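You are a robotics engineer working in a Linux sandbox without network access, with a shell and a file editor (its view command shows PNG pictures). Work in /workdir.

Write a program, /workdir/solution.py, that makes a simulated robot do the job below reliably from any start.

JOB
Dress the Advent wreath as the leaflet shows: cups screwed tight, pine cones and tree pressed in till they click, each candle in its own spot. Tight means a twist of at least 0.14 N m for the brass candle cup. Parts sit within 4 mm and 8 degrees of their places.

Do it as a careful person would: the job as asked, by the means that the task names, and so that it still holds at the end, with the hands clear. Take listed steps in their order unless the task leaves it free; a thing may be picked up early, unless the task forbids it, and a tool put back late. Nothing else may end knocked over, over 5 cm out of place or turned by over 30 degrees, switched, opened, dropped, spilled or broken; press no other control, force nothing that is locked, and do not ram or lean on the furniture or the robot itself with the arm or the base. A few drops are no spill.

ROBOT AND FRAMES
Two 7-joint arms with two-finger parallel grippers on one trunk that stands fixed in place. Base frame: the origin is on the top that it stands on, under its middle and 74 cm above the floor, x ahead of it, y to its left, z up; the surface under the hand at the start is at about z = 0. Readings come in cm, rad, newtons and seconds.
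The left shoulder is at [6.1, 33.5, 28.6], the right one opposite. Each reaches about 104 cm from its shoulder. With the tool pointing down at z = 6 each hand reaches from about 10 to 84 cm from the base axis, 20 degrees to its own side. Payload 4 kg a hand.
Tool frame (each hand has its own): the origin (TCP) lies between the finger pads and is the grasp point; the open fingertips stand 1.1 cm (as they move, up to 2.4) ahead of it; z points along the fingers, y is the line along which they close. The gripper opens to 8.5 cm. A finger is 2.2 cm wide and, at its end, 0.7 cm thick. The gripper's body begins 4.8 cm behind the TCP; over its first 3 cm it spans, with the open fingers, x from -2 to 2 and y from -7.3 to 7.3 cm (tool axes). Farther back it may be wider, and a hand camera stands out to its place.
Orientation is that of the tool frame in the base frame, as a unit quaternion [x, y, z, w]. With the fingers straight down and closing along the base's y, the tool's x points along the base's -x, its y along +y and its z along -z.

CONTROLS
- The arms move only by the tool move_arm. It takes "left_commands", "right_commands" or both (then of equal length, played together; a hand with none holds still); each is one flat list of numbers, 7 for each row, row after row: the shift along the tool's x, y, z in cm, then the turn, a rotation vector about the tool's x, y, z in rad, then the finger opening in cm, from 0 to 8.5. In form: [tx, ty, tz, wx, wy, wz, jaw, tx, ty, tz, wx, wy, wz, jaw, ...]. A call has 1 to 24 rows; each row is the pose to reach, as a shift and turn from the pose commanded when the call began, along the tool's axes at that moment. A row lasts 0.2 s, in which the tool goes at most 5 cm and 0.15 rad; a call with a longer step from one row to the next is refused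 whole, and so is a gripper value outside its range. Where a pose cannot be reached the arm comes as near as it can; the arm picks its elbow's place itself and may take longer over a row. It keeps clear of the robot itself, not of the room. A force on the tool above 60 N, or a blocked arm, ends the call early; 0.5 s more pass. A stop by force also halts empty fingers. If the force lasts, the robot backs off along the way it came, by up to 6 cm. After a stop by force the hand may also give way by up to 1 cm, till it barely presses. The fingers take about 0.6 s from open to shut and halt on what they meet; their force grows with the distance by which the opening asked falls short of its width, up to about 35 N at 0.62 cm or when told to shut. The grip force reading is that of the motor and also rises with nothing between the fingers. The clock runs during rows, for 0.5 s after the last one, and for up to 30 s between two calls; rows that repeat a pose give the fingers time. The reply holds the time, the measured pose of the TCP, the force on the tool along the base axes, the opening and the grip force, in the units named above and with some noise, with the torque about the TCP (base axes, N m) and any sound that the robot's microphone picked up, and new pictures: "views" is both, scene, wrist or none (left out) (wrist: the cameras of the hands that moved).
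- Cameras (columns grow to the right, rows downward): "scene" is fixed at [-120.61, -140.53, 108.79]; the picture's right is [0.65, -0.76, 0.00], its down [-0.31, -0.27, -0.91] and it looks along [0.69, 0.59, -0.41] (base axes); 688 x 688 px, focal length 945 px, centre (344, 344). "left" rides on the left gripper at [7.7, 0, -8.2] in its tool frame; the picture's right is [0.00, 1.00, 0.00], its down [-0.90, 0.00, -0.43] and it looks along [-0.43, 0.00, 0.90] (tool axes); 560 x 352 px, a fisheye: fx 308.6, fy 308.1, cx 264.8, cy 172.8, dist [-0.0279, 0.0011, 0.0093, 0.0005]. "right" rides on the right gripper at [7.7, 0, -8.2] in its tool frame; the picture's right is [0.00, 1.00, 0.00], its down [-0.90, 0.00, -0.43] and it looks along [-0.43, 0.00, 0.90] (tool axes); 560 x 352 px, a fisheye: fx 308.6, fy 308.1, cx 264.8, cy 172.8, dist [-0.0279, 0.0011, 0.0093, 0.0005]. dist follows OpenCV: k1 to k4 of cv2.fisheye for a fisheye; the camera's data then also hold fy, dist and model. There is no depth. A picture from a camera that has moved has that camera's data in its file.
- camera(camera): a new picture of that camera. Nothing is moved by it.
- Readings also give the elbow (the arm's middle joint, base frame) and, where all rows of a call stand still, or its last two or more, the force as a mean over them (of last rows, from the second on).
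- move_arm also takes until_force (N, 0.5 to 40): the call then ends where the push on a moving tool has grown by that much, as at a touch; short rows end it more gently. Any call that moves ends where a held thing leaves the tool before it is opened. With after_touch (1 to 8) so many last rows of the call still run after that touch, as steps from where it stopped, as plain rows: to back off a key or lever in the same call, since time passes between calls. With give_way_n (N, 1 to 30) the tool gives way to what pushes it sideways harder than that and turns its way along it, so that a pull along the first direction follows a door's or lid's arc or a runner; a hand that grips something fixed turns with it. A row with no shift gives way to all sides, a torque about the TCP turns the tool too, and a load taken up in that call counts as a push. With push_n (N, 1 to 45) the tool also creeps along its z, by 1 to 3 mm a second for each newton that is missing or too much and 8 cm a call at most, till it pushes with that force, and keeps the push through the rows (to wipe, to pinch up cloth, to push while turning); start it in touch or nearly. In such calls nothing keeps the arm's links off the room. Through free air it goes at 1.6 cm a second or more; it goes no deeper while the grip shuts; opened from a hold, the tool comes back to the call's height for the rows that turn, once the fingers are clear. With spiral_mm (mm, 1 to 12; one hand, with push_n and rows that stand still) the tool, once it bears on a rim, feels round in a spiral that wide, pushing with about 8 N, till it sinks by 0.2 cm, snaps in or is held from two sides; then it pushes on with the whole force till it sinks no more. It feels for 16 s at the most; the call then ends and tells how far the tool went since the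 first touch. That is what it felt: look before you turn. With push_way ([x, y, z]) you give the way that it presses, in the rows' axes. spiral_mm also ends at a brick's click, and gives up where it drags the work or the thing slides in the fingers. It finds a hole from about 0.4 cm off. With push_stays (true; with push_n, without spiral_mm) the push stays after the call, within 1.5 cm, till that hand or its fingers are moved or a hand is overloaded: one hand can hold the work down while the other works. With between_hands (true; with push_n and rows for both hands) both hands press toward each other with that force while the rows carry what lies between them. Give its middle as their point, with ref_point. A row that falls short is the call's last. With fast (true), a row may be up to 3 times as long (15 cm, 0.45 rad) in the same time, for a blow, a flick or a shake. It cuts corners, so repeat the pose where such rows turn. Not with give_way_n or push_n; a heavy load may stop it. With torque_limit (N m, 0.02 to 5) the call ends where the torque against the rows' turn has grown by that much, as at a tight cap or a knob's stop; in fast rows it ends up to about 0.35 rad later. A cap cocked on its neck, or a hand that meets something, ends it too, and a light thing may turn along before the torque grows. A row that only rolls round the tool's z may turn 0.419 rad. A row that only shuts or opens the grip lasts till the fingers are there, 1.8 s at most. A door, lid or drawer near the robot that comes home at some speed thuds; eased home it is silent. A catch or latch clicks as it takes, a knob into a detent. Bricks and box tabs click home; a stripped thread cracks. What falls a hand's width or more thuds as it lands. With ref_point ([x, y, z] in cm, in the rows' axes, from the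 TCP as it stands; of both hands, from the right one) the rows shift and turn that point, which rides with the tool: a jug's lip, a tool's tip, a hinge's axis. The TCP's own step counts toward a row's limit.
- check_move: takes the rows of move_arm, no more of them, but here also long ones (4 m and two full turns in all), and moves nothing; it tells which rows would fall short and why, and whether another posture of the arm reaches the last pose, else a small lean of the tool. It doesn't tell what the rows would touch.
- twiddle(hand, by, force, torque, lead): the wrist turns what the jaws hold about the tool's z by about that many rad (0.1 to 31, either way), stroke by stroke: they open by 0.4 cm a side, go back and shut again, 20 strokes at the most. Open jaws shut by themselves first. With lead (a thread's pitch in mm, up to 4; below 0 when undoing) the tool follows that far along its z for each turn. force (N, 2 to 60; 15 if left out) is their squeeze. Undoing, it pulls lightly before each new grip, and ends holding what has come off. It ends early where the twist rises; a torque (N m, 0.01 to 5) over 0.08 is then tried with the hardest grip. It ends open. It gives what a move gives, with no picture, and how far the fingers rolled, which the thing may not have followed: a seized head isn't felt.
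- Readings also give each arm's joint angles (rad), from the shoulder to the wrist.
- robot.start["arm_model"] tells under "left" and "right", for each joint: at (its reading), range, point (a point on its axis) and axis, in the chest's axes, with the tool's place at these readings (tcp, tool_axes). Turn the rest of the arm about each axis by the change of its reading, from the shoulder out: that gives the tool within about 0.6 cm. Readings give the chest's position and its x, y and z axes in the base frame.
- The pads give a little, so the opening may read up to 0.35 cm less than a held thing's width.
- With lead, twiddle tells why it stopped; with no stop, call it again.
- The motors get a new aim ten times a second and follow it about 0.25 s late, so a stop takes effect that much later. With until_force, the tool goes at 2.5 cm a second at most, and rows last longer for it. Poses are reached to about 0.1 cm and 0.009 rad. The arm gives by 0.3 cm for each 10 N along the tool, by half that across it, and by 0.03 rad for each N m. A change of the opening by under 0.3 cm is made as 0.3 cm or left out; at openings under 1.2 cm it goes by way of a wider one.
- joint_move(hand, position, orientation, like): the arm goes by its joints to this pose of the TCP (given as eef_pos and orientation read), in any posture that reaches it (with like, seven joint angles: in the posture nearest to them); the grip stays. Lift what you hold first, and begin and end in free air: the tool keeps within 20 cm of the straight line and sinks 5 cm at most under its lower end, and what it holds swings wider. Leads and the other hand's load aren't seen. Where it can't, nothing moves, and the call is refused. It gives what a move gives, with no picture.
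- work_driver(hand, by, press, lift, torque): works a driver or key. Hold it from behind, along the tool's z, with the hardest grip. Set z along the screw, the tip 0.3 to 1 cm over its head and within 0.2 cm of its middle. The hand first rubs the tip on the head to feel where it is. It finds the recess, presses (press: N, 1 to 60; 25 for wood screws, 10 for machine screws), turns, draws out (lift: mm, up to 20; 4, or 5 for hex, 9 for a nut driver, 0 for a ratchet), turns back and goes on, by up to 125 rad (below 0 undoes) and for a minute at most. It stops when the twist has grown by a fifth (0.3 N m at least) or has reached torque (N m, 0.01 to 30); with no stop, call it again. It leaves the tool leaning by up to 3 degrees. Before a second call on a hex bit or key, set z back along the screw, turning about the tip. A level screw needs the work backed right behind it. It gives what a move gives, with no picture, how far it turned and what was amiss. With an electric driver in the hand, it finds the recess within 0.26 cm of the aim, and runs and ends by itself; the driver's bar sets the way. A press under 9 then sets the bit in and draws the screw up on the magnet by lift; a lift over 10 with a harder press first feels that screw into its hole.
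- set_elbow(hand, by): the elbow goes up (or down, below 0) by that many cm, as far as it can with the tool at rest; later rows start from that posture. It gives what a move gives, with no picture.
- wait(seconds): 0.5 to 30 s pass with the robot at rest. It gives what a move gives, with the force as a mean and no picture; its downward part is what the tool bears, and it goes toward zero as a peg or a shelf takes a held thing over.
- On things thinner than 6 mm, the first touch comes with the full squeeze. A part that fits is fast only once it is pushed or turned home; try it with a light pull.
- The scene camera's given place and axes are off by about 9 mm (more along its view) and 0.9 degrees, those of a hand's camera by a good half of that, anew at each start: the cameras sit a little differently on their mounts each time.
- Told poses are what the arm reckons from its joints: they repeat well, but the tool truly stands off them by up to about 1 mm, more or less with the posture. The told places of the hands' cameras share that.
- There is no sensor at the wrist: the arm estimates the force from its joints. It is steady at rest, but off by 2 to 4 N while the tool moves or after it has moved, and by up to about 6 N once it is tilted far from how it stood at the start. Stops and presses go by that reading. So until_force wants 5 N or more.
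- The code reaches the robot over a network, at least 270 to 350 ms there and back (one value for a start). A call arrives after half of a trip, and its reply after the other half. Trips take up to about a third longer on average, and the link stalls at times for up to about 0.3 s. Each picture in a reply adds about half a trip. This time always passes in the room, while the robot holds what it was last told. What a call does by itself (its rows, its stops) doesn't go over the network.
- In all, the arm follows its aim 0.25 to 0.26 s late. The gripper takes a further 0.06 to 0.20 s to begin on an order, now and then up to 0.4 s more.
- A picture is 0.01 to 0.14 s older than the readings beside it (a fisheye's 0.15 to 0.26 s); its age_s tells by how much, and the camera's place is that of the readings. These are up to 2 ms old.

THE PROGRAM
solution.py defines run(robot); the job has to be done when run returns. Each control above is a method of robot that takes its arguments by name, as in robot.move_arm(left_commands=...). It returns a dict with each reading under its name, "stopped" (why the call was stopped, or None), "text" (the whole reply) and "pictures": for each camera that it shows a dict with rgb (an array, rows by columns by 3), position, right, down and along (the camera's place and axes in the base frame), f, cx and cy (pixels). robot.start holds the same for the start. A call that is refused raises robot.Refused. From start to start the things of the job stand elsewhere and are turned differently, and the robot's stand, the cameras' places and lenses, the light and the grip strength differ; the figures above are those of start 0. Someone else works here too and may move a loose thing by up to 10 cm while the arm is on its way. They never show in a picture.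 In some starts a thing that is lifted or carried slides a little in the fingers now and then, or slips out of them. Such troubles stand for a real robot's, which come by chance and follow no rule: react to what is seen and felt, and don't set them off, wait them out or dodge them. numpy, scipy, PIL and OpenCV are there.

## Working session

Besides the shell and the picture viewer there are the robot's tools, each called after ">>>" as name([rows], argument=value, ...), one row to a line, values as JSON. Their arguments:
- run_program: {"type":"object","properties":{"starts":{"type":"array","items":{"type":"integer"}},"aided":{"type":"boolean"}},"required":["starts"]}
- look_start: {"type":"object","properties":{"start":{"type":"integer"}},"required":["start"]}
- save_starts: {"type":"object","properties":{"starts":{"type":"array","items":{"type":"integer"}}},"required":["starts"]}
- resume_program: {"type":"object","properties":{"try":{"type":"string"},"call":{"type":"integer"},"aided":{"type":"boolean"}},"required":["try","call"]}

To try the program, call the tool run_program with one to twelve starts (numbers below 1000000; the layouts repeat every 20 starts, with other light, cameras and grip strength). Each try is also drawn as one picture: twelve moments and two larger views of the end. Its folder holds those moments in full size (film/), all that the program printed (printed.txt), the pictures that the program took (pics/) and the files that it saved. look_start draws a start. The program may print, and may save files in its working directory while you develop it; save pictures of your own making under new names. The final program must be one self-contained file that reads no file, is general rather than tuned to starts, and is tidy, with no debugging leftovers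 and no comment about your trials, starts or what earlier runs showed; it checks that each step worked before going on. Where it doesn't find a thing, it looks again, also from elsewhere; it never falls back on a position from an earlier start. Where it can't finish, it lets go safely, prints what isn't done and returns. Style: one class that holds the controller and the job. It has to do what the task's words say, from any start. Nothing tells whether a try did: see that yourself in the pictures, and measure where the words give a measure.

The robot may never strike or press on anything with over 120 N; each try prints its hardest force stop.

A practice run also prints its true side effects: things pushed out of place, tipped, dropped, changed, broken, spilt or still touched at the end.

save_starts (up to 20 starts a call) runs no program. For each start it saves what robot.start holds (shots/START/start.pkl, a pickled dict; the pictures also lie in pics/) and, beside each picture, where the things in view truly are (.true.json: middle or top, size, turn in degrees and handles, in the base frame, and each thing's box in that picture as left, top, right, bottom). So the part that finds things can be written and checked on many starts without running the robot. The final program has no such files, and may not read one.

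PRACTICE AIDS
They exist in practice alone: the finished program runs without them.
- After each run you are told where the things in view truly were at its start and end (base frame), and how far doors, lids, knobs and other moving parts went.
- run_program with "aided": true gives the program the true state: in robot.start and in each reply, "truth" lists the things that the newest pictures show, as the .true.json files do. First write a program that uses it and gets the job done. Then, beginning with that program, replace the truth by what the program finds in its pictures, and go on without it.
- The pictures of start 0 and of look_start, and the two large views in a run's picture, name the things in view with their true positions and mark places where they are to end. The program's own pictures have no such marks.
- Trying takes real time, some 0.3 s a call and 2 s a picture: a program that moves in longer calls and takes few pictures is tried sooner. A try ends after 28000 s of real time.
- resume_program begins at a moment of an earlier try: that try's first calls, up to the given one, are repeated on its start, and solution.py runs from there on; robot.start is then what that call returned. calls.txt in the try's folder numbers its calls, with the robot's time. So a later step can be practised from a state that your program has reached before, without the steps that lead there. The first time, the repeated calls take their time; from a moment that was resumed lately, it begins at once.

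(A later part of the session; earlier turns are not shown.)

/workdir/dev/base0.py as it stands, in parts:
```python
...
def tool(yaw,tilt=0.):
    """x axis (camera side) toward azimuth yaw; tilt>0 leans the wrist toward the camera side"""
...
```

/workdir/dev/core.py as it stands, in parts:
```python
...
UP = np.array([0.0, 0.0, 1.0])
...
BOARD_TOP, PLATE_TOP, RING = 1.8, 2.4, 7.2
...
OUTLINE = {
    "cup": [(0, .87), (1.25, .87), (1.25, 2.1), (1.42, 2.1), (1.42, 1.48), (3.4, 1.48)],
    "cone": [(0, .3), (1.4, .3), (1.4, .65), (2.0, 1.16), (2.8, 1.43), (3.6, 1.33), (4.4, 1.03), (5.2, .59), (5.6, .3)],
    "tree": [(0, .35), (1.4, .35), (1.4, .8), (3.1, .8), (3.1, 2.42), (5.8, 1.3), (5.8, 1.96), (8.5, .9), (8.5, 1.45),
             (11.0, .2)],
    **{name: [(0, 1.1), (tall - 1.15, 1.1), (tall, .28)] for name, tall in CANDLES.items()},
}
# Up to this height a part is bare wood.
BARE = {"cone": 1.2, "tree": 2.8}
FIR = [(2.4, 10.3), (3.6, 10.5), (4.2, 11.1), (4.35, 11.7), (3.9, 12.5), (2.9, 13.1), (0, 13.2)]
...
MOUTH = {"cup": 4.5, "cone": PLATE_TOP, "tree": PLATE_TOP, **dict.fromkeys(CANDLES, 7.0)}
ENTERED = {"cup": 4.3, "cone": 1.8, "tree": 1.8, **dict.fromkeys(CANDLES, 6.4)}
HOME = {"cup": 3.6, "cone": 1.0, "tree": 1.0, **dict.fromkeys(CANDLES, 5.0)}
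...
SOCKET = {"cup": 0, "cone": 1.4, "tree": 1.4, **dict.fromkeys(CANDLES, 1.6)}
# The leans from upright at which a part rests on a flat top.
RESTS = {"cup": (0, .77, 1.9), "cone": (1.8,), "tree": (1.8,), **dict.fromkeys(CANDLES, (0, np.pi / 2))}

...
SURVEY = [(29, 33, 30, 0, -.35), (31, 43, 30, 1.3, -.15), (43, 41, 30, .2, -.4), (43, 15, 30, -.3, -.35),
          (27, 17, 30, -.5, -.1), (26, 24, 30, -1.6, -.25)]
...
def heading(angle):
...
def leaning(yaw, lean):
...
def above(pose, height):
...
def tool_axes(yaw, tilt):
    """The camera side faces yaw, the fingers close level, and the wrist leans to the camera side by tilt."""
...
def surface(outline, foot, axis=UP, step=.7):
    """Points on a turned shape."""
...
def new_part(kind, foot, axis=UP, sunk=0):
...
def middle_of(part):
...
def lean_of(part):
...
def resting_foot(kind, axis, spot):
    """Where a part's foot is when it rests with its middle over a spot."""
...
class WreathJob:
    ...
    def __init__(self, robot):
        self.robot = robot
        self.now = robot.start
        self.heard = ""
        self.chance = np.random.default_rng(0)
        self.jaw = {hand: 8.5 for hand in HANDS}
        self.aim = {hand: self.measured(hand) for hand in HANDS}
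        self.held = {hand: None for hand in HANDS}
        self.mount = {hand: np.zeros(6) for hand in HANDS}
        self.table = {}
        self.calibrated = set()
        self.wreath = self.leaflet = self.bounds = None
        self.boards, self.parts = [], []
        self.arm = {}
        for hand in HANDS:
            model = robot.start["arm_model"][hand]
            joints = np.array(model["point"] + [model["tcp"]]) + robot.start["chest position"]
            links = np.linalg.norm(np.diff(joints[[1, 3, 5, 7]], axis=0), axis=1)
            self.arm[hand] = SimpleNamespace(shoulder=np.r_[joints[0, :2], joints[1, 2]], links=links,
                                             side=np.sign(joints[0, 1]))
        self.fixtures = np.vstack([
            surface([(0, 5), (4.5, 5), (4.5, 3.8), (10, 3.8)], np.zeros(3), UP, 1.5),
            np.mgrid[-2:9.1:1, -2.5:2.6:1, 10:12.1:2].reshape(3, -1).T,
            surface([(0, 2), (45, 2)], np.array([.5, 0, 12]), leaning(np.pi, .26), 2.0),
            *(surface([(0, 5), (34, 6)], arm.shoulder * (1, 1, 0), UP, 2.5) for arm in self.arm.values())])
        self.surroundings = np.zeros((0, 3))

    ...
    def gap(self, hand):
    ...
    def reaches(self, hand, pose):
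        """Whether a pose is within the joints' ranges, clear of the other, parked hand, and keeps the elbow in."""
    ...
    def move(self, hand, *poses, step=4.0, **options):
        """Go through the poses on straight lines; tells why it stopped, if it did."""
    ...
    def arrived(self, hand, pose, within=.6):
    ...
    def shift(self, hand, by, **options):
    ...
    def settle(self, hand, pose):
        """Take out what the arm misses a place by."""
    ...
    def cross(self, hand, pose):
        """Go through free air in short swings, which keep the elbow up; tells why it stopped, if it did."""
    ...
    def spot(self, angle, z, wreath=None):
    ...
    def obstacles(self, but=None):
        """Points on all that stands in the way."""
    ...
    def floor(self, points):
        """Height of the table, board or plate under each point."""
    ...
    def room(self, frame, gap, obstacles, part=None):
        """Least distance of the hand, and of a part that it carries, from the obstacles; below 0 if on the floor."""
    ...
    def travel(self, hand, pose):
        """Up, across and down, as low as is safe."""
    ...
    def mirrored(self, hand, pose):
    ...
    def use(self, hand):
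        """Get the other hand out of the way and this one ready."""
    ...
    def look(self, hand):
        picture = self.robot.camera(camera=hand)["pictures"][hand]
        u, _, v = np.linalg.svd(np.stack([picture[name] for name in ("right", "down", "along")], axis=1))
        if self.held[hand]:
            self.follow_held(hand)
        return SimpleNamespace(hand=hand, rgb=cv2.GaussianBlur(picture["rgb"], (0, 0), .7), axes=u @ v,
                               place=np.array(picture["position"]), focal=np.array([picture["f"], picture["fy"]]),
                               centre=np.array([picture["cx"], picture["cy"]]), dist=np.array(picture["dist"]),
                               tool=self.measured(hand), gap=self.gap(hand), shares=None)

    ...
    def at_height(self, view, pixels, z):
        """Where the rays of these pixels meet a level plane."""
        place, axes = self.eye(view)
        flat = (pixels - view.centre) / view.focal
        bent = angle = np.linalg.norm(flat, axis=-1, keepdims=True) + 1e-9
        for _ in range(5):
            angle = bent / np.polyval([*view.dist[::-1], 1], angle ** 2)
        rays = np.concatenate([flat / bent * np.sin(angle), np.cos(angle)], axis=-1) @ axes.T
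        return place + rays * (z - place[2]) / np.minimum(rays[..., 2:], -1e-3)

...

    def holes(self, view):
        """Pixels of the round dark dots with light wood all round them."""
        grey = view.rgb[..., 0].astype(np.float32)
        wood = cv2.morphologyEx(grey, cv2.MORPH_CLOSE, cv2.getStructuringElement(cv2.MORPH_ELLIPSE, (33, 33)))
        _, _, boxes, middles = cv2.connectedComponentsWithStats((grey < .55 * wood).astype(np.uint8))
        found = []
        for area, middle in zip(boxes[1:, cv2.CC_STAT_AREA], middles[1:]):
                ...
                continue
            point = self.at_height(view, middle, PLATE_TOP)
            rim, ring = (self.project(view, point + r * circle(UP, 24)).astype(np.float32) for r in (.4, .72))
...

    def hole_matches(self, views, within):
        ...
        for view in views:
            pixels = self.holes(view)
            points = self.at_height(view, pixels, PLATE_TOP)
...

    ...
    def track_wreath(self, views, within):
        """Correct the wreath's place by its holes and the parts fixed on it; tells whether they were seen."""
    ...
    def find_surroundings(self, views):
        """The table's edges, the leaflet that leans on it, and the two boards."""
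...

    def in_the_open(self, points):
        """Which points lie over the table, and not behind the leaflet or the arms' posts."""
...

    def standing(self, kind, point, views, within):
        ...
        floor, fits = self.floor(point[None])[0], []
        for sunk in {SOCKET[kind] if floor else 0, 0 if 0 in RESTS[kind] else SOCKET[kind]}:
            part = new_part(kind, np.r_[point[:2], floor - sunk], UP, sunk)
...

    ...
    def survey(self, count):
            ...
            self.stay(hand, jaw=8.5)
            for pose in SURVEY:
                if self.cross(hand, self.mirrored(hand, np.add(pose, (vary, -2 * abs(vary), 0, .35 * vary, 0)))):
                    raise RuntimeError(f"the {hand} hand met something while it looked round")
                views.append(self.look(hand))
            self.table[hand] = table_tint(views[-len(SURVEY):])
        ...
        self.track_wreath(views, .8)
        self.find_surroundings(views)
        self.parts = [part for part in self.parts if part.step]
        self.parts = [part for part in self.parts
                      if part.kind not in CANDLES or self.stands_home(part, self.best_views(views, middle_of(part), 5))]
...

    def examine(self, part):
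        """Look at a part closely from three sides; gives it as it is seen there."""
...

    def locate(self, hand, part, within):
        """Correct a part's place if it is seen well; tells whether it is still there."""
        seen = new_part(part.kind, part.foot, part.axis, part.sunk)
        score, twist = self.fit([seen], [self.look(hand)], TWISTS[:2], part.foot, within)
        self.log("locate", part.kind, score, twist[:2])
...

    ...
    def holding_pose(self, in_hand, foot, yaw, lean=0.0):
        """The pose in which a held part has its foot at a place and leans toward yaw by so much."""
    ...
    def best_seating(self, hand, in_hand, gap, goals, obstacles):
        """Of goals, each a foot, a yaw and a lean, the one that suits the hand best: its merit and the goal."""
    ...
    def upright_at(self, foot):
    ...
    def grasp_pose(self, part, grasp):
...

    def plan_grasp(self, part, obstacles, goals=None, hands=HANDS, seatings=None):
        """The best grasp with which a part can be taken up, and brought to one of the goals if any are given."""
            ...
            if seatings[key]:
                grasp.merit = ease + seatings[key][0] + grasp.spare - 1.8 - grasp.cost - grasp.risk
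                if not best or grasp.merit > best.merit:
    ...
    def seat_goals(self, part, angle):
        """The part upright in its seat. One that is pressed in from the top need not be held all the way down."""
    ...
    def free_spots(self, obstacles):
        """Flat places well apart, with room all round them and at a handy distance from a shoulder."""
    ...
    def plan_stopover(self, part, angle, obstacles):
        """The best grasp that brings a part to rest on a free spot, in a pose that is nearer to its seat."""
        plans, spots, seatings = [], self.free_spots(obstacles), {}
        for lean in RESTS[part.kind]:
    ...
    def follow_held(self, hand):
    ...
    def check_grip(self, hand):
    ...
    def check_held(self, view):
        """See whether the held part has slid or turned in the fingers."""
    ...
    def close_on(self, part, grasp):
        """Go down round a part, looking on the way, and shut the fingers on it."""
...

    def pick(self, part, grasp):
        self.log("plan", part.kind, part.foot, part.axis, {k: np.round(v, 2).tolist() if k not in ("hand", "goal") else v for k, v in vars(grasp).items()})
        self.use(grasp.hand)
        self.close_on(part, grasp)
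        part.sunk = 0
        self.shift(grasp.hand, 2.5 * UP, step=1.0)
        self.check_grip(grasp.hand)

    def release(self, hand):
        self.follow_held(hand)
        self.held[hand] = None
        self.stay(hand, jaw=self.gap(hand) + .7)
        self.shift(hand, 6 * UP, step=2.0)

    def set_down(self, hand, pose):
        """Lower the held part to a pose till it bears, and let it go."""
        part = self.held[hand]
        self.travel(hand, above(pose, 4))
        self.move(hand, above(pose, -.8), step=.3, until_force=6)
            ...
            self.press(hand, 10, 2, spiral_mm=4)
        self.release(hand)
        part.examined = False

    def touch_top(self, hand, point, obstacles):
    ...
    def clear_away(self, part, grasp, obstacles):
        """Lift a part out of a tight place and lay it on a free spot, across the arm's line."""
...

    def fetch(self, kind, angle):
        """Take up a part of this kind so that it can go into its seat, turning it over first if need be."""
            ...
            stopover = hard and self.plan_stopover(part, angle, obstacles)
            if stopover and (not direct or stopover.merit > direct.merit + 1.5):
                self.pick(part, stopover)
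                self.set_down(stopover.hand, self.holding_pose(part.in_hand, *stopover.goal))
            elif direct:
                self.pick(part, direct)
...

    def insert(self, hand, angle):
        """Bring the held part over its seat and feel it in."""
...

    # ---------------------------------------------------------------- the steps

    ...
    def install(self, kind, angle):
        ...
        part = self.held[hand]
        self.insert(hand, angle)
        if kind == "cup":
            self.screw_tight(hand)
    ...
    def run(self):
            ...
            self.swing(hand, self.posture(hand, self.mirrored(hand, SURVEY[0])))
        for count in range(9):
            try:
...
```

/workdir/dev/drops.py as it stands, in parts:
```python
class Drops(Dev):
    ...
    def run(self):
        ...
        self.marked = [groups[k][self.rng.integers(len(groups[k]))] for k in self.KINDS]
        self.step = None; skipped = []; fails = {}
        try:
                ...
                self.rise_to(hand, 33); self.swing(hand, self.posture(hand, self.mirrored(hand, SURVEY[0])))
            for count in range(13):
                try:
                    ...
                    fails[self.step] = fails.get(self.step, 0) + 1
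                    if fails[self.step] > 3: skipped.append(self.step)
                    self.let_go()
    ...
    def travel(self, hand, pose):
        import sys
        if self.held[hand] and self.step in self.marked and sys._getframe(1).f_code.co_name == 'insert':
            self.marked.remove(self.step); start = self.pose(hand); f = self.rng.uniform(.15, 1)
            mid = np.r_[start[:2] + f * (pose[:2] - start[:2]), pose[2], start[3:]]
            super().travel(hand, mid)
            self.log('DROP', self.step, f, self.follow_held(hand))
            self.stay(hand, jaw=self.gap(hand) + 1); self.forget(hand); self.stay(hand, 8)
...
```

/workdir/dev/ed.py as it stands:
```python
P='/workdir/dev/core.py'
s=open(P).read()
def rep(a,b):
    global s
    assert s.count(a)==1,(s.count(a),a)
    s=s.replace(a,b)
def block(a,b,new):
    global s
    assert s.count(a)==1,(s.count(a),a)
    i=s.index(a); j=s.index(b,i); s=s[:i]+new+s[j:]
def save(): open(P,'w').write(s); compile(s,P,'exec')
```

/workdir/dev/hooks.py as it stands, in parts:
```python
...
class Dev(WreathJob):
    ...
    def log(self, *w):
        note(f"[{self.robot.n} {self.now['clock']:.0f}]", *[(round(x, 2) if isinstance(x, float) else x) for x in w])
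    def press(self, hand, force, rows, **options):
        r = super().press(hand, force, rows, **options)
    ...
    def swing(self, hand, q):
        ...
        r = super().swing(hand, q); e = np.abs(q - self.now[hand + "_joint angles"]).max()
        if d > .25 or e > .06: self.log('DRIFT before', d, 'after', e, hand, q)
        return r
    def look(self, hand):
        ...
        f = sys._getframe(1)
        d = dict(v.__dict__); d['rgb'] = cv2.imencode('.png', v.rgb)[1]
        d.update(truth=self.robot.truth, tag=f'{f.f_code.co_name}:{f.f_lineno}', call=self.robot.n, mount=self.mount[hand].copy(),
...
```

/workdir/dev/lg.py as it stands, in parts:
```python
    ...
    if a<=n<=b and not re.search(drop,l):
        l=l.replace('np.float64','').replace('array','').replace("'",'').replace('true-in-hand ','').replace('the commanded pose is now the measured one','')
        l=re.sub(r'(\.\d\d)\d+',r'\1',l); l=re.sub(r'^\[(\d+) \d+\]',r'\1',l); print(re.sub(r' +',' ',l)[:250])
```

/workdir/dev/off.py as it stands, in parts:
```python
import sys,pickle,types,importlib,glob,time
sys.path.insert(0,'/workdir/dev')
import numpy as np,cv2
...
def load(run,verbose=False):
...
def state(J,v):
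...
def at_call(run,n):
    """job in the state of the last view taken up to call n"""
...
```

```bash
cd /workdir && cat > /tmp/e3.py <<'E'
import sys; sys.path.insert(0,'/workdir/dev')
import ed
from ed import rep, block, save
rep('''# Up to this height a part is bare wood.
BARE = {"cone": 1.2, "tree": 2.8}''','''# The parts that stand on a peg, and the height up to which they are bare wood.
PEGGED = {"cone": 1.2, "tree": 2.8}''')
ed.s=ed.s.replace('BARE','PEGGED')
rep('''# The leans from upright at which a part rests on a flat top.
RESTS = {"cup": (0, .77, 1.9), "cone": (1.8,), "tree": (1.8,), **dict''','''# The leans from upright at which a part without a peg rests on a flat top.
RESTS = {"cup": (0, .77, 1.9), **dict''')
rep('{SOCKET[kind] if floor else 0, 0 if 0 in RESTS[kind] else SOCKET[kind]}','{SOCKET[kind] if floor else 0, SOCKET[kind] if kind in PEGGED else 0}')
rep('''        self.boards, self.parts = [], []
''','''        self.boards, self.sockets, self.parts = [], [], []
        self.tried = np.zeros((0, 5))
''')
rep('''    def holes(self, view):
        """Pixels of the round dark dots with light wood all round them."""''','''    def holes(self, view, height):
        """Pixels of the round dark dots with light wood all round them, as big as peg holes at that height."""''')
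rep('point = self.at_height(view, middle, PLATE_TOP)','point = self.at_height(view, middle, height)')
rep('pixels = self.holes(view)','pixels = self.holes(view, PLATE_TOP)')
rep('''    def in_the_open(self, points):''','''    def find_sockets(self, views):
        """The empty peg holes in the boards."""
        holes = np.vstack([self.at_height(view, self.holes(view, BOARD_TOP), BOARD_TOP) for view in views])
        holes = holes[self.floor(holes) == BOARD_TOP]
        same = np.linalg.norm(holes[:, None] - holes, axis=2) < .6
        self.sockets = [np.median(holes[row], axis=0) for i, row in enumerate(same) if row.sum() > 1 and row.argmax() == i]
        self.log("sockets", *self.sockets)

    def in_the_open(self, points):''')
rep('''        self.find_surroundings(views)
''','''        self.find_surroundings(views)
        self.find_sockets(views)
''')
rep('''            for pose in SURVEY:
                if self.cross(hand, self.mirrored(hand, np.add(pose, (vary, -2 * abs(vary), 0, .35 * vary, 0)))):
                    raise RuntimeError(f"the {hand} hand met something while it looked round")
''','''            for pose in self.mirrored(hand, np.add(SURVEY, (vary, -2 * abs(vary), 0, .35 * vary, 0))):
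                if self.cross(hand, pose) or not self.arrived(hand, pose, 3.0):
                    raise RuntimeError(f"the {hand} hand was held up while it looked round")
''')
rep('''    def plan_grasp(self, part, obstacles,''','''    def repeats(self, pose):
        """How many grasps at about this pose have been tried."""
        off = self.tried - pose
        return np.exp(-(off[:, :3] ** 2).sum(axis=1) - (np.sin(off[:, 3]) / .3) ** 2 - (off[:, 4] / .2) ** 2).sum()

    def plan_grasp(self, part, obstacles,''')
rep('grasp.merit = ease + seatings[key][0] + grasp.spare - 1.8 - grasp.cost - grasp.risk','grasp.merit = ease + seatings[key][0] + grasp.spare - 1.8 - grasp.cost - grasp.risk - self.repeats(pose)')
rep('''        """The best grasp that brings a part to rest on a free spot, in a pose that is nearer to its seat."""
''','''        """The best grasp that brings a part to rest in a board's hole or on a free spot, better posed for its seat."""
        if part.kind in PEGGED:
            goals = [goal for socket in self.sockets for goal in self.upright_at(socket - SOCKET[part.kind] * UP)]
            return goals and self.plan_grasp(part, obstacles, goals)
''')
block('    def pick(self, part, grasp):','    def release(','''    def pick(self, part, grasp):
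        """Take a part up, but not if its board comes with it."""
        self.log("plan", part.kind, part.foot, part.axis, {k: np.round(v, 2).tolist() if k not in ("hand", "goal") else v for k, v in vars(grasp).items()})
        hand = grasp.hand
        self.tried = np.vstack([self.tried, self.grasp_pose(part, grasp)])
        self.use(hand)
        self.close_on(part, grasp)
        sunk, part.sunk = part.sunk, 0
        self.shift(hand, 2.5 * UP, step=1.0)
        self.check_grip(hand)
        self.log("LIFT", part.kind, hand, sunk, self.now[hand + "_wrist_force"], self.now[hand + "_torque"])

''')
rep('''            if stopover and (not direct or stopover.merit > direct.merit + 1.5):
                self.pick(part, stopover)
                self.set_down(stopover.hand, self.holding_pose(part.in_hand, *stopover.goal))
''','''            self.log("merits", *(plan and round(plan.merit, 1) for plan in (direct, anyhow, stopover)))
            if stopover and (not direct or stopover.merit > direct.merit + 1.5):
                self.turn_over(part, stopover)
''')
rep('''        for _ in range(5):
            loose =''','''        for _ in range(7):
            loose =''')
rep('''    def fetch(self, kind, angle):''','''    def turn_over(self, part, grasp):
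        self.pick(part, grasp)
        foot, yaw, _ = grasp.goal
        if part.kind in PEGGED:
            self.insert(grasp.hand, lambda: (foot + SOCKET[part.kind] * UP, yaw))
            self.release(grasp.hand)
        else:
            self.set_down(grasp.hand, self.holding_pose(part.in_hand, *grasp.goal))

    def fetch(self, kind, angle):''')
rep('''        self.follow_held(hand)
        self.held[hand] = None
''','''        self.follow_held(hand)
        self.held[hand].examined = False
        self.held[hand] = None
''')
rep('''        """Lower the held part to a pose till it bears, and let it go."""
        part = self.held[hand]
''','''        """Lower the held part to a pose till it bears, and let it go."""
''')
rep('''        self.release(hand)
        part.examined = False
''','''        self.release(hand)
''')
block('    def insert(self, hand, angle):','    # ---------------------------------------------------------------- the steps','''    def sight_seat(self, hand, angle):
        """Bring the held part over its seat and look at both; gives the seat's mouth and the yaw to come from."""
        part = self.held[hand]
        goals = self.upright_at(self.spot(angle, HOME[part.kind]))
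        seating = self.best_seating(hand, part.in_hand, self.gap(hand), goals, self.obstacles())
        yaw = (seating[1] if seating else part.grasp.goal)[1]
        over = self.holding_pose(part.in_hand, self.spot(angle, MOUTH[part.kind] + 6), yaw)
        for pose in (over, *(np.r_[self.spot(angle, max(z, over[2] + 2)), yaw, 0] for z in (18, 25))):
            self.travel(hand, pose)
            view = self.look(hand)
            self.check_held(view)
            if self.track_wreath([view], .5):
                return self.spot(angle, MOUTH[part.kind]), yaw
        raise RuntimeError("the wreath is no longer in its place")

    def feel_in(self, hand, mouth, yaw, spiral):
        """Lower the held part into a mouth, feeling round if it bears on the rim; tells whether it is in."""
        part = self.held[hand]
        entered, home = (mouth[2] - MOUTH[part.kind] + heights[part.kind] for heights in (ENTERED, HOME))

        def over(height):
            return self.holding_pose(part.in_hand, mouth + height * UP, yaw)

        if not self.arrived(hand, over(5), 3.0):
            self.travel(hand, over(6))
        self.move(hand, over(1.3), step=1.5)
        self.check_grip(hand)
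        self.check_held(self.look(hand))
        self.move(hand, over(.6))
        self.settle(hand, over(.6))
        self.heard = ""
        self.move(hand, above(self.pose(hand), home - mouth[2] - 1.1), step=.15, until_force=6)
        self.check_grip(hand)
        self.log("touch", self.follow_held(hand), mouth, self.now[hand + "_wrist_force"], self.heard)
        if self.follow_held(hand)[2] > entered - .15:
            self.press(hand, 10, 2, spiral_mm=spiral)
            self.check_grip(hand)
        return "snap" in self.heard or home - .4 < self.follow_held(hand)[2] < entered

    def insert(self, hand, find_mouth):
        for spiral in (4, 6, 8):
            if self.feel_in(hand, *find_mouth(), spiral):
                return
            self.shift(hand, 3 * UP, step=1.0)
            self.check_grip(hand)
        raise RuntimeError(f"the {self.held[hand].kind} did not find its seat")

''')
rep('self.insert(hand, angle)\n','self.insert(hand, lambda: self.sight_seat(hand, angle))\n')
save()
h=open('/workdir/dev/hooks.py').read()
h=h.replace("cv2.imencode('.png', v.rgb)[1]","cv2.imencode('.jpg', v.rgb, [cv2.IMWRITE_JPEG_QUALITY, 98, cv2.IMWRITE_JPEG_SAMPLING_FACTOR, cv2.IMWRITE_JPEG_SAMPLING_FACTOR_444])[1]")
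h=h.replace("""    def press(self""","""    def locate(self, hand, part, within):
        self.log('F', within, self.now[hand + '_wrist_force'], self.now[hand + '_torque'])
        return super().locate(hand, part, within)
    def press(self""",1)
h=h.replace("if d > .25 or e > .06:","if e > .3:")
open('/workdir/dev/hooks.py','w').write(h)
E
python3 /tmp/e3.py; python3 -c "
import cv2,numpy as np; print(cv2.IMWRITE_JPEG_SAMPLING_FACTOR_444)"; grep -h "plan tree" runs/023_start{44,57}/log.txt | sed 's/np.float64//g' | cut -c1-260
cat > /tmp/h1.py <<'E'
import sys; sys.path.insert(0,'/workdir/dev')
from off import *
J,V=load('023_start54'); H=[w for w in V if w.tag.startswith('survey')]
R=lambda a:np.array([[np.cos(a),-np.sin(a)],[np.sin(a),np.cos(a)]])
T=(np.array([[35.4,-12.7],[36.5,-20.1],[37.5,-27.5],[29.1,-28.7]])-(29.7,-22.1))@R(np.radians(7)).T+(39.1,-14.8); print(T.ravel())
for run in ('023_start54','023_start44','023_start57'):
  J,V=load(run); H=[w for w in V if w.tag.startswith('survey')]
  for k in range(0,len(H),12):
    W=H[k:k+12]; J.wreath=V[-1].wreath; J.find_surroundings(W); t=time.time(); J.find_sockets(W); print(run,*J.sockets,round(time.time()-t,1))
E
python3 /tmp/h1.py
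```

```text
1118481
[267 846] plan tree [46.43 42.74  0.19] [0.75 0.08 0.66] {'cost': 1.5, 'hand': 'left', 'height': 5.8, 'width': 3.92, 'risk': 0.67, 'offset': [3.98, 0.45, 5.19, 0.11, -0.26], 'spare': 1.8, 'merit': -1.28, 'goal': (array([ 52.  , -28.36,   3.34]), (1.57079632679
[307 967] plan tree [ 52.49 -28.48   3.  ] [-0.02  0.98 -0.18] {'cost': 1.16, 'hand': 'right', 'height': 8.5, 'width': 2.9, 'risk': 0.0, 'offset': [-0.15, 9.13, -0.22, 1.59, 0.52], 'spare': 1.8, 'merit': -0.73, 'goal': (array([35.25,  7.49,  1.8 ]), (2.6179938
[276 855] plan tree [42.23 25.59  0.16] [ 0.72 -0.01  0.69] {'cost': 1.1, 'hand': 'left', 'height': 8.5, 'width': 2.9, 'risk': 0.25, 'offset': [5.68, -0.06, 7.64, -0.01, -0.26], 'spare': 1.8, 'merit': -2.44, 'goal': (array([30.63, -3.6 ,  1.8 ]), (0.5235987755
[ 43.61  -4.78  45.61 -11.99  47.5  -19.21  39.31 -21.42]
023_start54 0.4
023_start54 [34.93 37.43  1.8 ] [43.55 -4.79  1.8 ] [ 45.49 -12.     1.8 ] [ 47.38 -19.22   1.8 ] [ 39.14 -21.38   1.8 ] 0.4
023_start54 [43.59 -4.74  1.8 ] [34.99 37.43  1.8 ] [ 47.38 -19.16   1.8 ] [ 45.48 -11.97   1.8 ] [ 39.18 -21.36   1.8 ] 0.4
023_start44 [39.73 35.9   1.8 ] 0.3
023_start57 [35.07 23.04  1.8 ] 0.4
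```

```bash
cd /workdir && cat > /tmp/p2.py <<'E'
import sys,re; sys.path.insert(0,'/workdir/dev')
from off import *
import copy
REST={**RESTS,'cone':(1.8,),'tree':(1.8,)}
def sim(J,part,angle):
    out=[]; held=[]
    def pick(p,g):
        pose=J.grasp_pose(p,g); ax=tool_axes(*pose[3:]); p.in_hand=((p.foot-pose[:3])@ax,p.axis@ax); p.origin=pose; held[:]=[g]
        out.append(f"{g.hand[0]} h{g.height} t{np.degrees(pose[4]):.0f} r{g.risk:.1f} m{g.merit:.1f}")
    def down(hand,pose):
        ax=tool_axes(*pose[3:]); part.foot=pose[:3]+ax@part.in_hand[0]; part.axis=ax@part.in_hand[1]
        l=lean_of(part); l2=min(REST[part.kind],key=lambda r:abs(r-l)); part.axis=leaning(np.arctan2(part.axis[1],part.axis[0]),l2)
        m=middle_of(part); m[2]=J.floor(m[None])[0]; part.foot=resting_foot(part.kind,part.axis,m)
        out.append(f"->t{np.degrees(pose[4]):.0f} ({m[0]:.0f},{m[1]:.0f}) lean{np.degrees(l):.0f} |")
    def insert(hand,f):
        m,yaw=f(); pose=J.holding_pose(part.in_hand,m,yaw); part.foot=m-1.4*UP; part.axis=UP; part.sunk=1.4
        out.append(f"->socket t{np.degrees(pose[4]):.0f} |")
    class Stop(Exception): pass
    def drag(p,o): out.append('DRAG'); raise Stop
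    J.pick,J.set_down,J.drag,J.insert,J.release=pick,down,drag,insert,lambda h:0
    J.examine=lambda p:p; part.examined=True
    for q in J.parts:
        if q.kind==part.kind and q is not part and not q.step: q.step=('x',0)
    try:
        J.fetch(part.kind,angle); out.append(f"SEAT t{np.degrees(J.holding_pose(part.in_hand,*held[0].goal)[4]):.0f}")
    except RuntimeError: out.append('FAIL')
    except Stop: pass
    return ' '.join(out)
if __name__=='__main__':
  kind=sys.argv[1]; rng=np.random.default_rng(1)
  for run in sys.argv[2:]:
    J,V=load(run); H=[w for w in V if w.tag.startswith('survey')][:12]
    hv=[v for v in V if any(p and p[0]==kind for p in v.held.values())]; firsts=[v for v in hv if not any(V[v.index-1].held.values())]
    J,V,v=at_call(run,firsts[0].call); J.find_sockets(H); base=list(J.sockets)
    if kind=='tree':
        state(J,V[firsts[0].index-1]); p=[p for p in J.parts if p.kind=='tree'][0]; print(run,'leaning',sim(J,p,None))
    for f,angle in zip(firsts,(90,180,0,270) if kind=='cone' else (None,)):
      for rep in range(2):
        state(J,V[f.index-1]); orig=[NS(**p) for p in V[22].parts if p['kind'] in PEGGED]
        p=min([p for p in J.parts if p.kind==kind and not p.step],key=lambda p:np.linalg.norm(p.foot[:2]-V[f.index-1].tool[0][:2])); a=p.foot.copy()
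        J.parts=[q for q in J.parts if q is not p]
        J.sockets=base+[o.foot+1.4*UP for o in orig if o.sunk and all(np.linalg.norm(o.foot-q.foot)>1 for q in J.parts)]
        T=cKDTree(J.obstacles())
        while 1:
            m=np.r_[(a+rng.uniform()*(J.spot(angle,0)-a))[:2]+rng.normal(0,8,2),0]; ax=leaning(rng.uniform(0,6.3),1.8); m[2]=J.floor(m[None])[0]
            p=new_part(kind,resting_foot(kind,ax,m),ax); S_=surface(OUTLINE[kind],p.foot,p.axis)
            if T.query(S_)[0].min()>.4 and (J.floor(S_)==m[2]).all(): break
        J.parts.append(p); t=time.time(); r=sim(J,p,angle); print(run[-2:],angle,m.round(1),r,f'{time.time()-t:.0f}s',flush=True)
E
(python3 /tmp/p2.py tree 023_start44 023_start57 013_start24 013_start37 > /tmp/o1.txt 2>&1 &) ; python3 /tmp/p2.py cone 023_start58 023_start56 023_start57; cat /tmp/o1.txt
```

```text
58 90 [41.2 -6.1  0. ] l h3.1 t38 r0.7 m-2.7 ->socket t-66 | r h3.1 t0 r0.0 m1.8 SEAT t0 6s
58 90 [ 39.5 -16.6   1.8] r h3.1 t45 r0.8 m-4.7 SEAT t-58 3s
58 180 [42.2 -7.3  0. ] r h3.1 t0 r0.1 m1.7 ->t0 (53,-6) lean103 | r h3.1 t-45 r0.8 m-3.4 SEAT t58 6s
58 180 [ 38.8 -18.2   1.8] l h3.1 t45 r0.8 m-3.2 ->socket t-58 | r h3.1 t0 r0.0 m2.0 SEAT t0 5s
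58 0 [ 38.6 -32.7   1.8] r h3.1 t-53 r1.9 m-6.7 SEAT t51 1s
58 0 [10.5  4.5  0. ] r h3.1 t15 r0.2 m1.4 ->t15 (40,-22) lean103 | r h3.1 t-53 r1.0 m-3.8 SEAT t51 4s
58 270 [ 36.8 -10.    0. ] r h3.1 t0 r3.7 m-0.8 ->t0 (51,-14) lean103 | r h3.1 t-53 r1.0 m-2.1 ->socket t51 | r h3.1 t0 r0.0 m1.9 SEAT t0 7s
58 270 [20.7 -7.7  0. ] r h3.1 t0 r0.1 m3.0 ->t0 (40,-22) lean103 | r h3.1 t38 r0.7 m-2.3 ->socket t-66 | r h3.1 t0 r0.0 m1.9 SEAT t0 7s
56 90 [39.4 -1.5  0. ] l h3.1 t-53 r1.9 m-5.4 SEAT t51 2s
56 90 [ 32.6 -11.9   1.8] r h3.1 t0 r0.1 m2.7 ->t0 (49,-10) lean103 | r h3.1 t-53 r1.0 m-3.0 SEAT t51 4s
56 180 [ 39.5 -14.1   1.8] r h3.1 t38 r0.7 m-2.6 ->socket t-66 | r h3.1 t0 r0.0 m1.9 SEAT t0 6s
56 180 [ 35.3 -15.5   1.8] r h3.1 t-53 r1.0 m-3.9 SEAT t51 3s
56 0 [ 34.5 -17.4   1.8] r h3.1 t0 r0.1 m3.0 ->t0 (50,-19) lean103 | r h3.1 t-45 r0.8 m-3.0 SEAT t58 3s
56 0 [ 23.4 -21.1   1.8] r h3.1 t45 r0.8 m-3.6 SEAT t-58 1s
56 270 [ 24.5 -13.9   1.8] l h3.1 t-45 r0.8 m-2.9 SEAT t58 3s
56 270 [ 18.8 -11.7   1.8] r h3.1 t45 r0.8 m-3.0 ->socket t-58 | r h3.1 t0 r0.0 m1.9 SEAT t0 5s
57 90 [ 32.5 -30.3   1.8] r h3.1 t15 r0.2 m0.4 ->t15 (49,-29) lean103 | r h3.1 t45 r0.8 m-1.6 ->socket t-58 | l h3.1 t0 r0.1 m1.9 SEAT t0 5s
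57 90 [ 32.3 -19.7   0. ] r h3.1 t0 r2.7 m0.2 ->t0 (48,-21) lean103 | r h3.1 t45 r0.8 m-1.6 ->socket t-58 | l h3.1 t0 r0.1 m1.9 SEAT t0 7s
57 180 [ 45.3 -25.9   0. ] r h3.1 t45 r0.8 m-2.4 ->socket t-58 | l h3.1 t0 r0.1 m1.9 SEAT t0 4s
57 180 [51.7  0.6  0. ] l h3.1 t30 r3.6 m-5.5 ->t30 (52,1) lean103 | l h3.1 t30 r3.6 m-5.5 ->t30 (52,1) lean103 | l h3.1 t30 r3.6 m-5.5 ->t30 (52,1) lean103 | l h3.1 t30 r3.6 m-5.5 ->t30 (52,1) lean103 | l h3.1 t30 r3.6 m-5.5 ->t30 (52,1) lean103 | l h3.1 t30 r3.6 m-5.5 ->t30 (52,1) lean103 | l h3.1 t30 r3.6 m-5.5 ->t30 (52,1) lean103 | FAIL 17s
57 0 [ 27.7 -30.8   1.8] r h3.1 t45 r0.8 m-1.5 ->socket t-58 | l h3.1 t0 r0.1 m1.8 SEAT t0 3s
57 0 [ 20.6 -27.1   1.8] r h3.1 t45 r0.8 m-1.5 ->socket t-58 | l h3.1 t0 r0.1 m1.8 SEAT t0 3s
57 270 [ 25.8 -38.4   1.8] r h3.1 t45 r0.8 m-1.5 ->socket t-58 | l h3.1 t0 r0.1 m1.8 SEAT t0 3s
57 270 [ 31.3 -30.7   1.8] r h3.1 t38 r0.7 m-3.7 ->socket t-66 | r h3.1 t0 r0.0 m1.9 SEAT t0 3s
023_start44 leaning r h8.5 t30 r0.0 m-0.7 SEAT t-70
44 None [50.2 -7.4  0. ] r h8.5 t0 r0.0 m3.1 ->t0 (50,-14) lean103 | r h8.5 t-45 r0.3 m-1.6 SEAT t58 8s
44 None [ 50.6 -21.5   0. ] r h8.5 t-38 r0.2 m-4.2 SEAT t66 5s
023_start57 leaning l h8.5 t-15 r0.3 m-2.4 SEAT t-61
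57 None [35.2 19.3  1.8] l h8.5 t-45 r0.3 m-2.6 SEAT t58 11s
57 None [ 20.3 -18.6   0. ] l h8.5 t45 r0.3 m-2.8 SEAT t-58 9s
013_start24 leaning l h5.8 t-15 r0.7 m-3.6 SEAT t-64
24 None [39.  28.7  1.8] l h3.1 t38 r1.1 m-4.4 ->socket t-66 | l h8.5 t0 r0.0 m3.1 SEAT t0 2s
24 None [35.6 44.   1.8] l h8.5 t0 r0.0 m3.0 ->t0 (39,47) lean103 | l h8.5 t0 r0.0 m3.0 ->t0 (39,47) lean103 | l h8.5 t0 r0.0 m3.0 ->t0 (39,47) lean103 | l h8.5 t0 r0.0 m3.0 ->t0 (39,47) lean103 | l h8.5 t0 r0.0 m3.0 ->t0 (39,47) lean103 | l h8.5 t0 r0.0 m3.0 ->t0 (39,47) lean103 | l h8.5 t0 r0.0 m3.0 ->t0 (39,47) lean103 | FAIL 10s
013_start37 leaning l h8.5 t15 r0.2 m-2.6 SEAT t62
37 None [55.5 17.9  0. ] DRAG 2s
37 None [38.9 27.2  1.8] l h8.5 t-38 r0.2 m-3.7 SEAT t66 4s
```

```bash
cd /workdir && cat > /tmp/e4.py <<'E'
import sys; sys.path.insert(0,'/workdir/dev')
import ed
from ed import rep, block, save
rep('from contextlib import suppress\n','from collections import Counter\nfrom contextlib import suppress\n')
rep('''# The leans from upright at which a part without a peg rests on a flat top.
RESTS = {"cup": (0, .77, 1.9), **dict''','''# The leans from upright at which a part stays as it is put down on a flat top.
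RESTS = {"cup": (0, .77, 1.9), "cone": (), "tree": (1.8,), **dict''')
rep('        self.tried = np.zeros((0, 5))\n','        self.tried_poses, self.tried_ways = np.zeros((0, 5)), Counter()\n')
rep('off = self.tried - pose','off = self.tried_poses - pose')
rep('self.tried = np.vstack([self.tried, ','self.tried_poses = np.vstack([self.tried_poses, ')
block('''        if part.kind in PEGGED:
            goals = [goal for socket''','''            rated = []
            for spot, yaw''','''        sockets = [goal for socket in self.sockets for goal in self.upright_at(socket - SOCKET[part.kind] * UP)]
        grasp = part.kind in PEGGED and sockets and self.plan_grasp(part, obstacles, sockets)
        plans, spots, seatings = [], self.free_spots(obstacles), {}
        if grasp:
            grasp.merit += 2
            plans.append(grasp)
        for lean in RESTS[part.kind]:
            if any(plan.merit > -1 for plan in plans):
                break
''')
rep('-9 * bool(lean)','-3 * bool(lean)')
rep('''                plans.append(grasp)
                if grasp.merit > -1:
                    break
''','''                plans.append(grasp)
''')
rep('''    def drag(self, part, obstacles):
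        """Shift a part that no grasp can get at, with shut fingers on top of it, to where there is more room."""
''','''    def drag(self, part):
        """Shift a part that no grasp can get at, with shut fingers on top of it, to where there is more room."""
        obstacles = self.obstacles(but=part)
''')
block('    def clear_away(self','    def sight_seat','''    def clear_away(self, part, grasp):
        """Lift a part out of an awkward place and lay it on a free spot, across the arm's line."""
        self.pick(part, grasp)
        hand, (own_foot, axis), tilt = grasp.hand, part.in_hand, grasp.offset[4]
        poses, obstacles = [], self.obstacles()
        for spot, turn in product(self.free_spots(obstacles), np.arange(-2.6, 2.7, .2)):
            bearing, far = self.bearing(hand, spot), np.linalg.norm(spot - middle_of(part))
            axes = tool_axes(bearing + turn, tilt)
            pose = np.r_[resting_foot(part.kind, axes @ axis, spot) - axes @ own_foot, bearing + turn, tilt]
            ease = self.ease(hand, pose, grasp.width + .7, obstacles, 4)
            if ease is not None:
                poses.append((ease - abs(heading(bearing) @ axes @ axis) - abs(far - 15) / 20, pose))
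        self.set_down(hand, max(poses, key=lambda pair: pair[0], default=(0, part.origin))[1])

    def turn_over(self, part, grasp):
        self.pick(part, grasp)
        foot, yaw, lean = grasp.goal
        if part.kind in PEGGED and not lean:
            self.insert(grasp.hand, lambda: (foot + SOCKET[part.kind] * UP, yaw))
            self.release(grasp.hand)
        else:
            self.set_down(grasp.hand, self.holding_pose(part.in_hand, foot, yaw, lean))

    def ways_on(self, part, angle):
        """What can be done with a loose part: each way a merit, an action, and the grasp that it needs."""
        obstacles = self.obstacles(but=part)
        direct = self.plan_grasp(part, obstacles, self.seat_goals(part, angle))
        ways = [(direct.merit, self.pick, direct)] if direct else []
        if direct and (direct.merit > -2 or lean_of(part) < .3):
            return ways
        anyhow = self.plan_grasp(part, obstacles)
        stopover = (direct or anyhow) and self.plan_stopover(part, angle, obstacles)
        if anyhow:
            ways.append((min(anyhow.merit, 0) - 5, self.clear_away, anyhow))
        if stopover:
            ways.append((stopover.merit - 1.5, self.turn_over, stopover))
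        return ways + [(-8, self.drag)]

    def fetch(self, kind, angle):
        """Take up a part of this kind so that it can go into its seat; gives the hand that holds it."""
        for _ in range(7):
            loose = [part for part in self.parts if part.kind == kind and not part.step]
            if not loose:
                raise RuntimeError(f"no loose {kind} is to be seen")
            part = min(loose, key=lambda part: (part.axis[2] > .99, np.linalg.norm(part.foot[:2] - self.wreath[:2])))
            if not part.examined:
                part = self.examine(part)
            ways = self.ways_on(part, angle)
            self.log("ways", *(f"{way[1].__name__} {way[0]:.1f}" for way in ways))
            _, action, *grasp = max(ways, key=lambda way: way[0] - self.tried_ways[kind, angle, way[1]])
            self.tried_ways[kind, angle, action] += 1
            action(part, *grasp)
            if action == self.pick:
                return grasp[0].hand
        raise RuntimeError(f"the {kind} could not be brought into a pose to work from")

''')
save()
E
python3 /tmp/e4.py; sed -i 's/def drag(p,o)/def drag(p)/; s/    out=\[\]; held=\[\]/    out=[]; held=[]; J.tried_ways.clear()/' /tmp/p2.py
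(python3 /tmp/p2.py tree 023_start57 013_start24 013_start37 > /tmp/o1.txt 2>&1 &) ; python3 /tmp/p2.py cone 023_start58 023_start56 | cut -c1-170; sleep 20; cat /tmp/o1.txt | cut -c1-170
```

```text
58 90 [41.2 -6.1  0. ] l h3.1 t38 r0.7 m-0.7 ->socket t-66 | r h3.1 t0 r0.0 m1.8 SEAT t0 6s
58 90 [ 39.5 -16.6   1.8] r h3.1 t45 r0.8 m-1.2 ->socket t-58 | r h3.1 t0 r0.0 m1.8 SEAT t0 5s
58 180 [42.2 -7.3  0. ] r h3.1 t0 r0.1 m1.7 ->t0 (52,-16) lean103 | r h3.1 t-53 r1.0 m0.1 ->socket t51 | r h3.1 t0 r0.0 m2.0 SEAT t0 8s
58 180 [ 38.8 -18.2   1.8] l h3.1 t45 r0.8 m-1.2 ->socket t-58 | r h3.1 t0 r0.0 m2.0 SEAT t0 5s
58 0 [ 38.6 -32.7   1.8] r h3.1 t0 r0.1 m1.8 ->t0 (38,-19) lean103 | r h3.1 t45 r0.8 m-0.2 ->socket t-58 | r h3.1 t0 r0.0 m1.9 SEAT t0 8s
58 0 [10.5  4.5  0. ] r h3.1 t15 r0.2 m1.4 ->t15 (40,-22) lean103 | r h3.1 t38 r0.7 m-0.4 ->socket t-66 | r h3.1 t0 r0.0 m1.9 SEAT t0 7s
58 270 [ 36.8 -10.    0. ] r h3.1 t0 r3.7 m-0.8 ->t0 (51,-14) lean103 | r h3.1 t-53 r1.0 m-0.1 ->socket t51 | r h3.1 t0 r0.0 m1.9 SEAT t0 7s
58 270 [20.7 -7.7  0. ] r h3.1 t0 r0.1 m3.0 ->t0 (40,-22) lean103 | r h3.1 t38 r0.7 m-0.1 ->socket t-66 | r h3.1 t0 r0.0 m1.9 SEAT t0 7s
56 90 [39.4 -1.5  0. ] l h3.1 t-53 r1.9 m-3.3 ->socket t51 | r h3.1 t0 r0.0 m1.8 SEAT t0 7s
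56 90 [ 32.6 -11.9   1.8] r h3.1 t0 r0.1 m2.7 ->t0 (49,-10) lean103 | r h3.1 t-53 r1.0 m-0.7 ->socket t51 | r h3.1 t0 r0.0 m1.8 SEAT t0 9s
56 180 [ 39.5 -14.1   1.8] r h3.1 t38 r0.7 m-0.6 ->socket t-66 | r h3.1 t0 r0.0 m1.9 SEAT t0 6s
56 180 [ 35.3 -15.5   1.8] r h3.1 t-53 r1.0 m-0.5 ->socket t51 | r h3.1 t0 r0.0 m1.8 SEAT t0 6s
56 0 [ 34.5 -17.4   1.8] r h3.1 t0 r0.1 m3.0 ->t0 (50,-19) lean103 | r h3.1 t-53 r1.0 m0.1 ->socket t51 | r h3.1 t0 r0.0 m1.9 SEAT t0 7s
56 0 [ 23.4 -21.1   1.8] r h3.1 t45 r0.8 m-0.4 ->socket t-58 | r h3.1 t0 r0.0 m1.9 SEAT t0 5s
56 270 [ 24.5 -13.9   1.8] l h3.1 t45 r0.8 m0.6 ->socket t-58 | r h3.1 t0 r0.0 m2.0 SEAT t0 5s
56 270 [ 18.8 -11.7   1.8] r h3.1 t45 r0.8 m-1.0 ->socket t-58 | r h3.1 t0 r0.0 m1.9 SEAT t0 5s
023_start57 leaning l h8.5 t15 r0.3 m-0.6 ->socket t61 | l h8.5 t0 r0.0 m3.1 SEAT t0
57 None [35.2 19.3  1.8] l h8.5 t-38 r0.2 m-0.6 ->socket t66 | l h8.5 t0 r0.0 m3.1 SEAT t0 12s
57 None [ 20.3 -18.6   0. ] l h8.5 t-38 r0.2 m-0.5 ->socket t66 | l h8.5 t0 r0.0 m3.1 SEAT t0 10s
```

```bash
cd /workdir && cat /tmp/o1.txt | tail -n +4 | cut -c1-170; python3 - <<'E'
d=open('/workdir/dev/drops.py').read()
d=d.replace("== 'insert'","== 'sight_seat'").replace("for count in range(13)","for count in range(9)").replace("fails[self.step] > 3","fails[self.step] > 2")
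d=d.replace("        self.step = None; skipped","        self.marked = [groups['cone'][i] for i in self.rng.permutation(4)[:2]] + self.marked[3:]\n        self.step = None; skipped")
d=d.replace("            super().travel(hand, mid)\n","            mid[3] = self.bearing(hand, mid)\n            if not self.reaches(hand, mid): mid = pose\n            super().travel(hand, mid)\n")
open('/workdir/dev/drops.py','w').write(d)
E
./mk hooks drops
```

```text
(no output)
```

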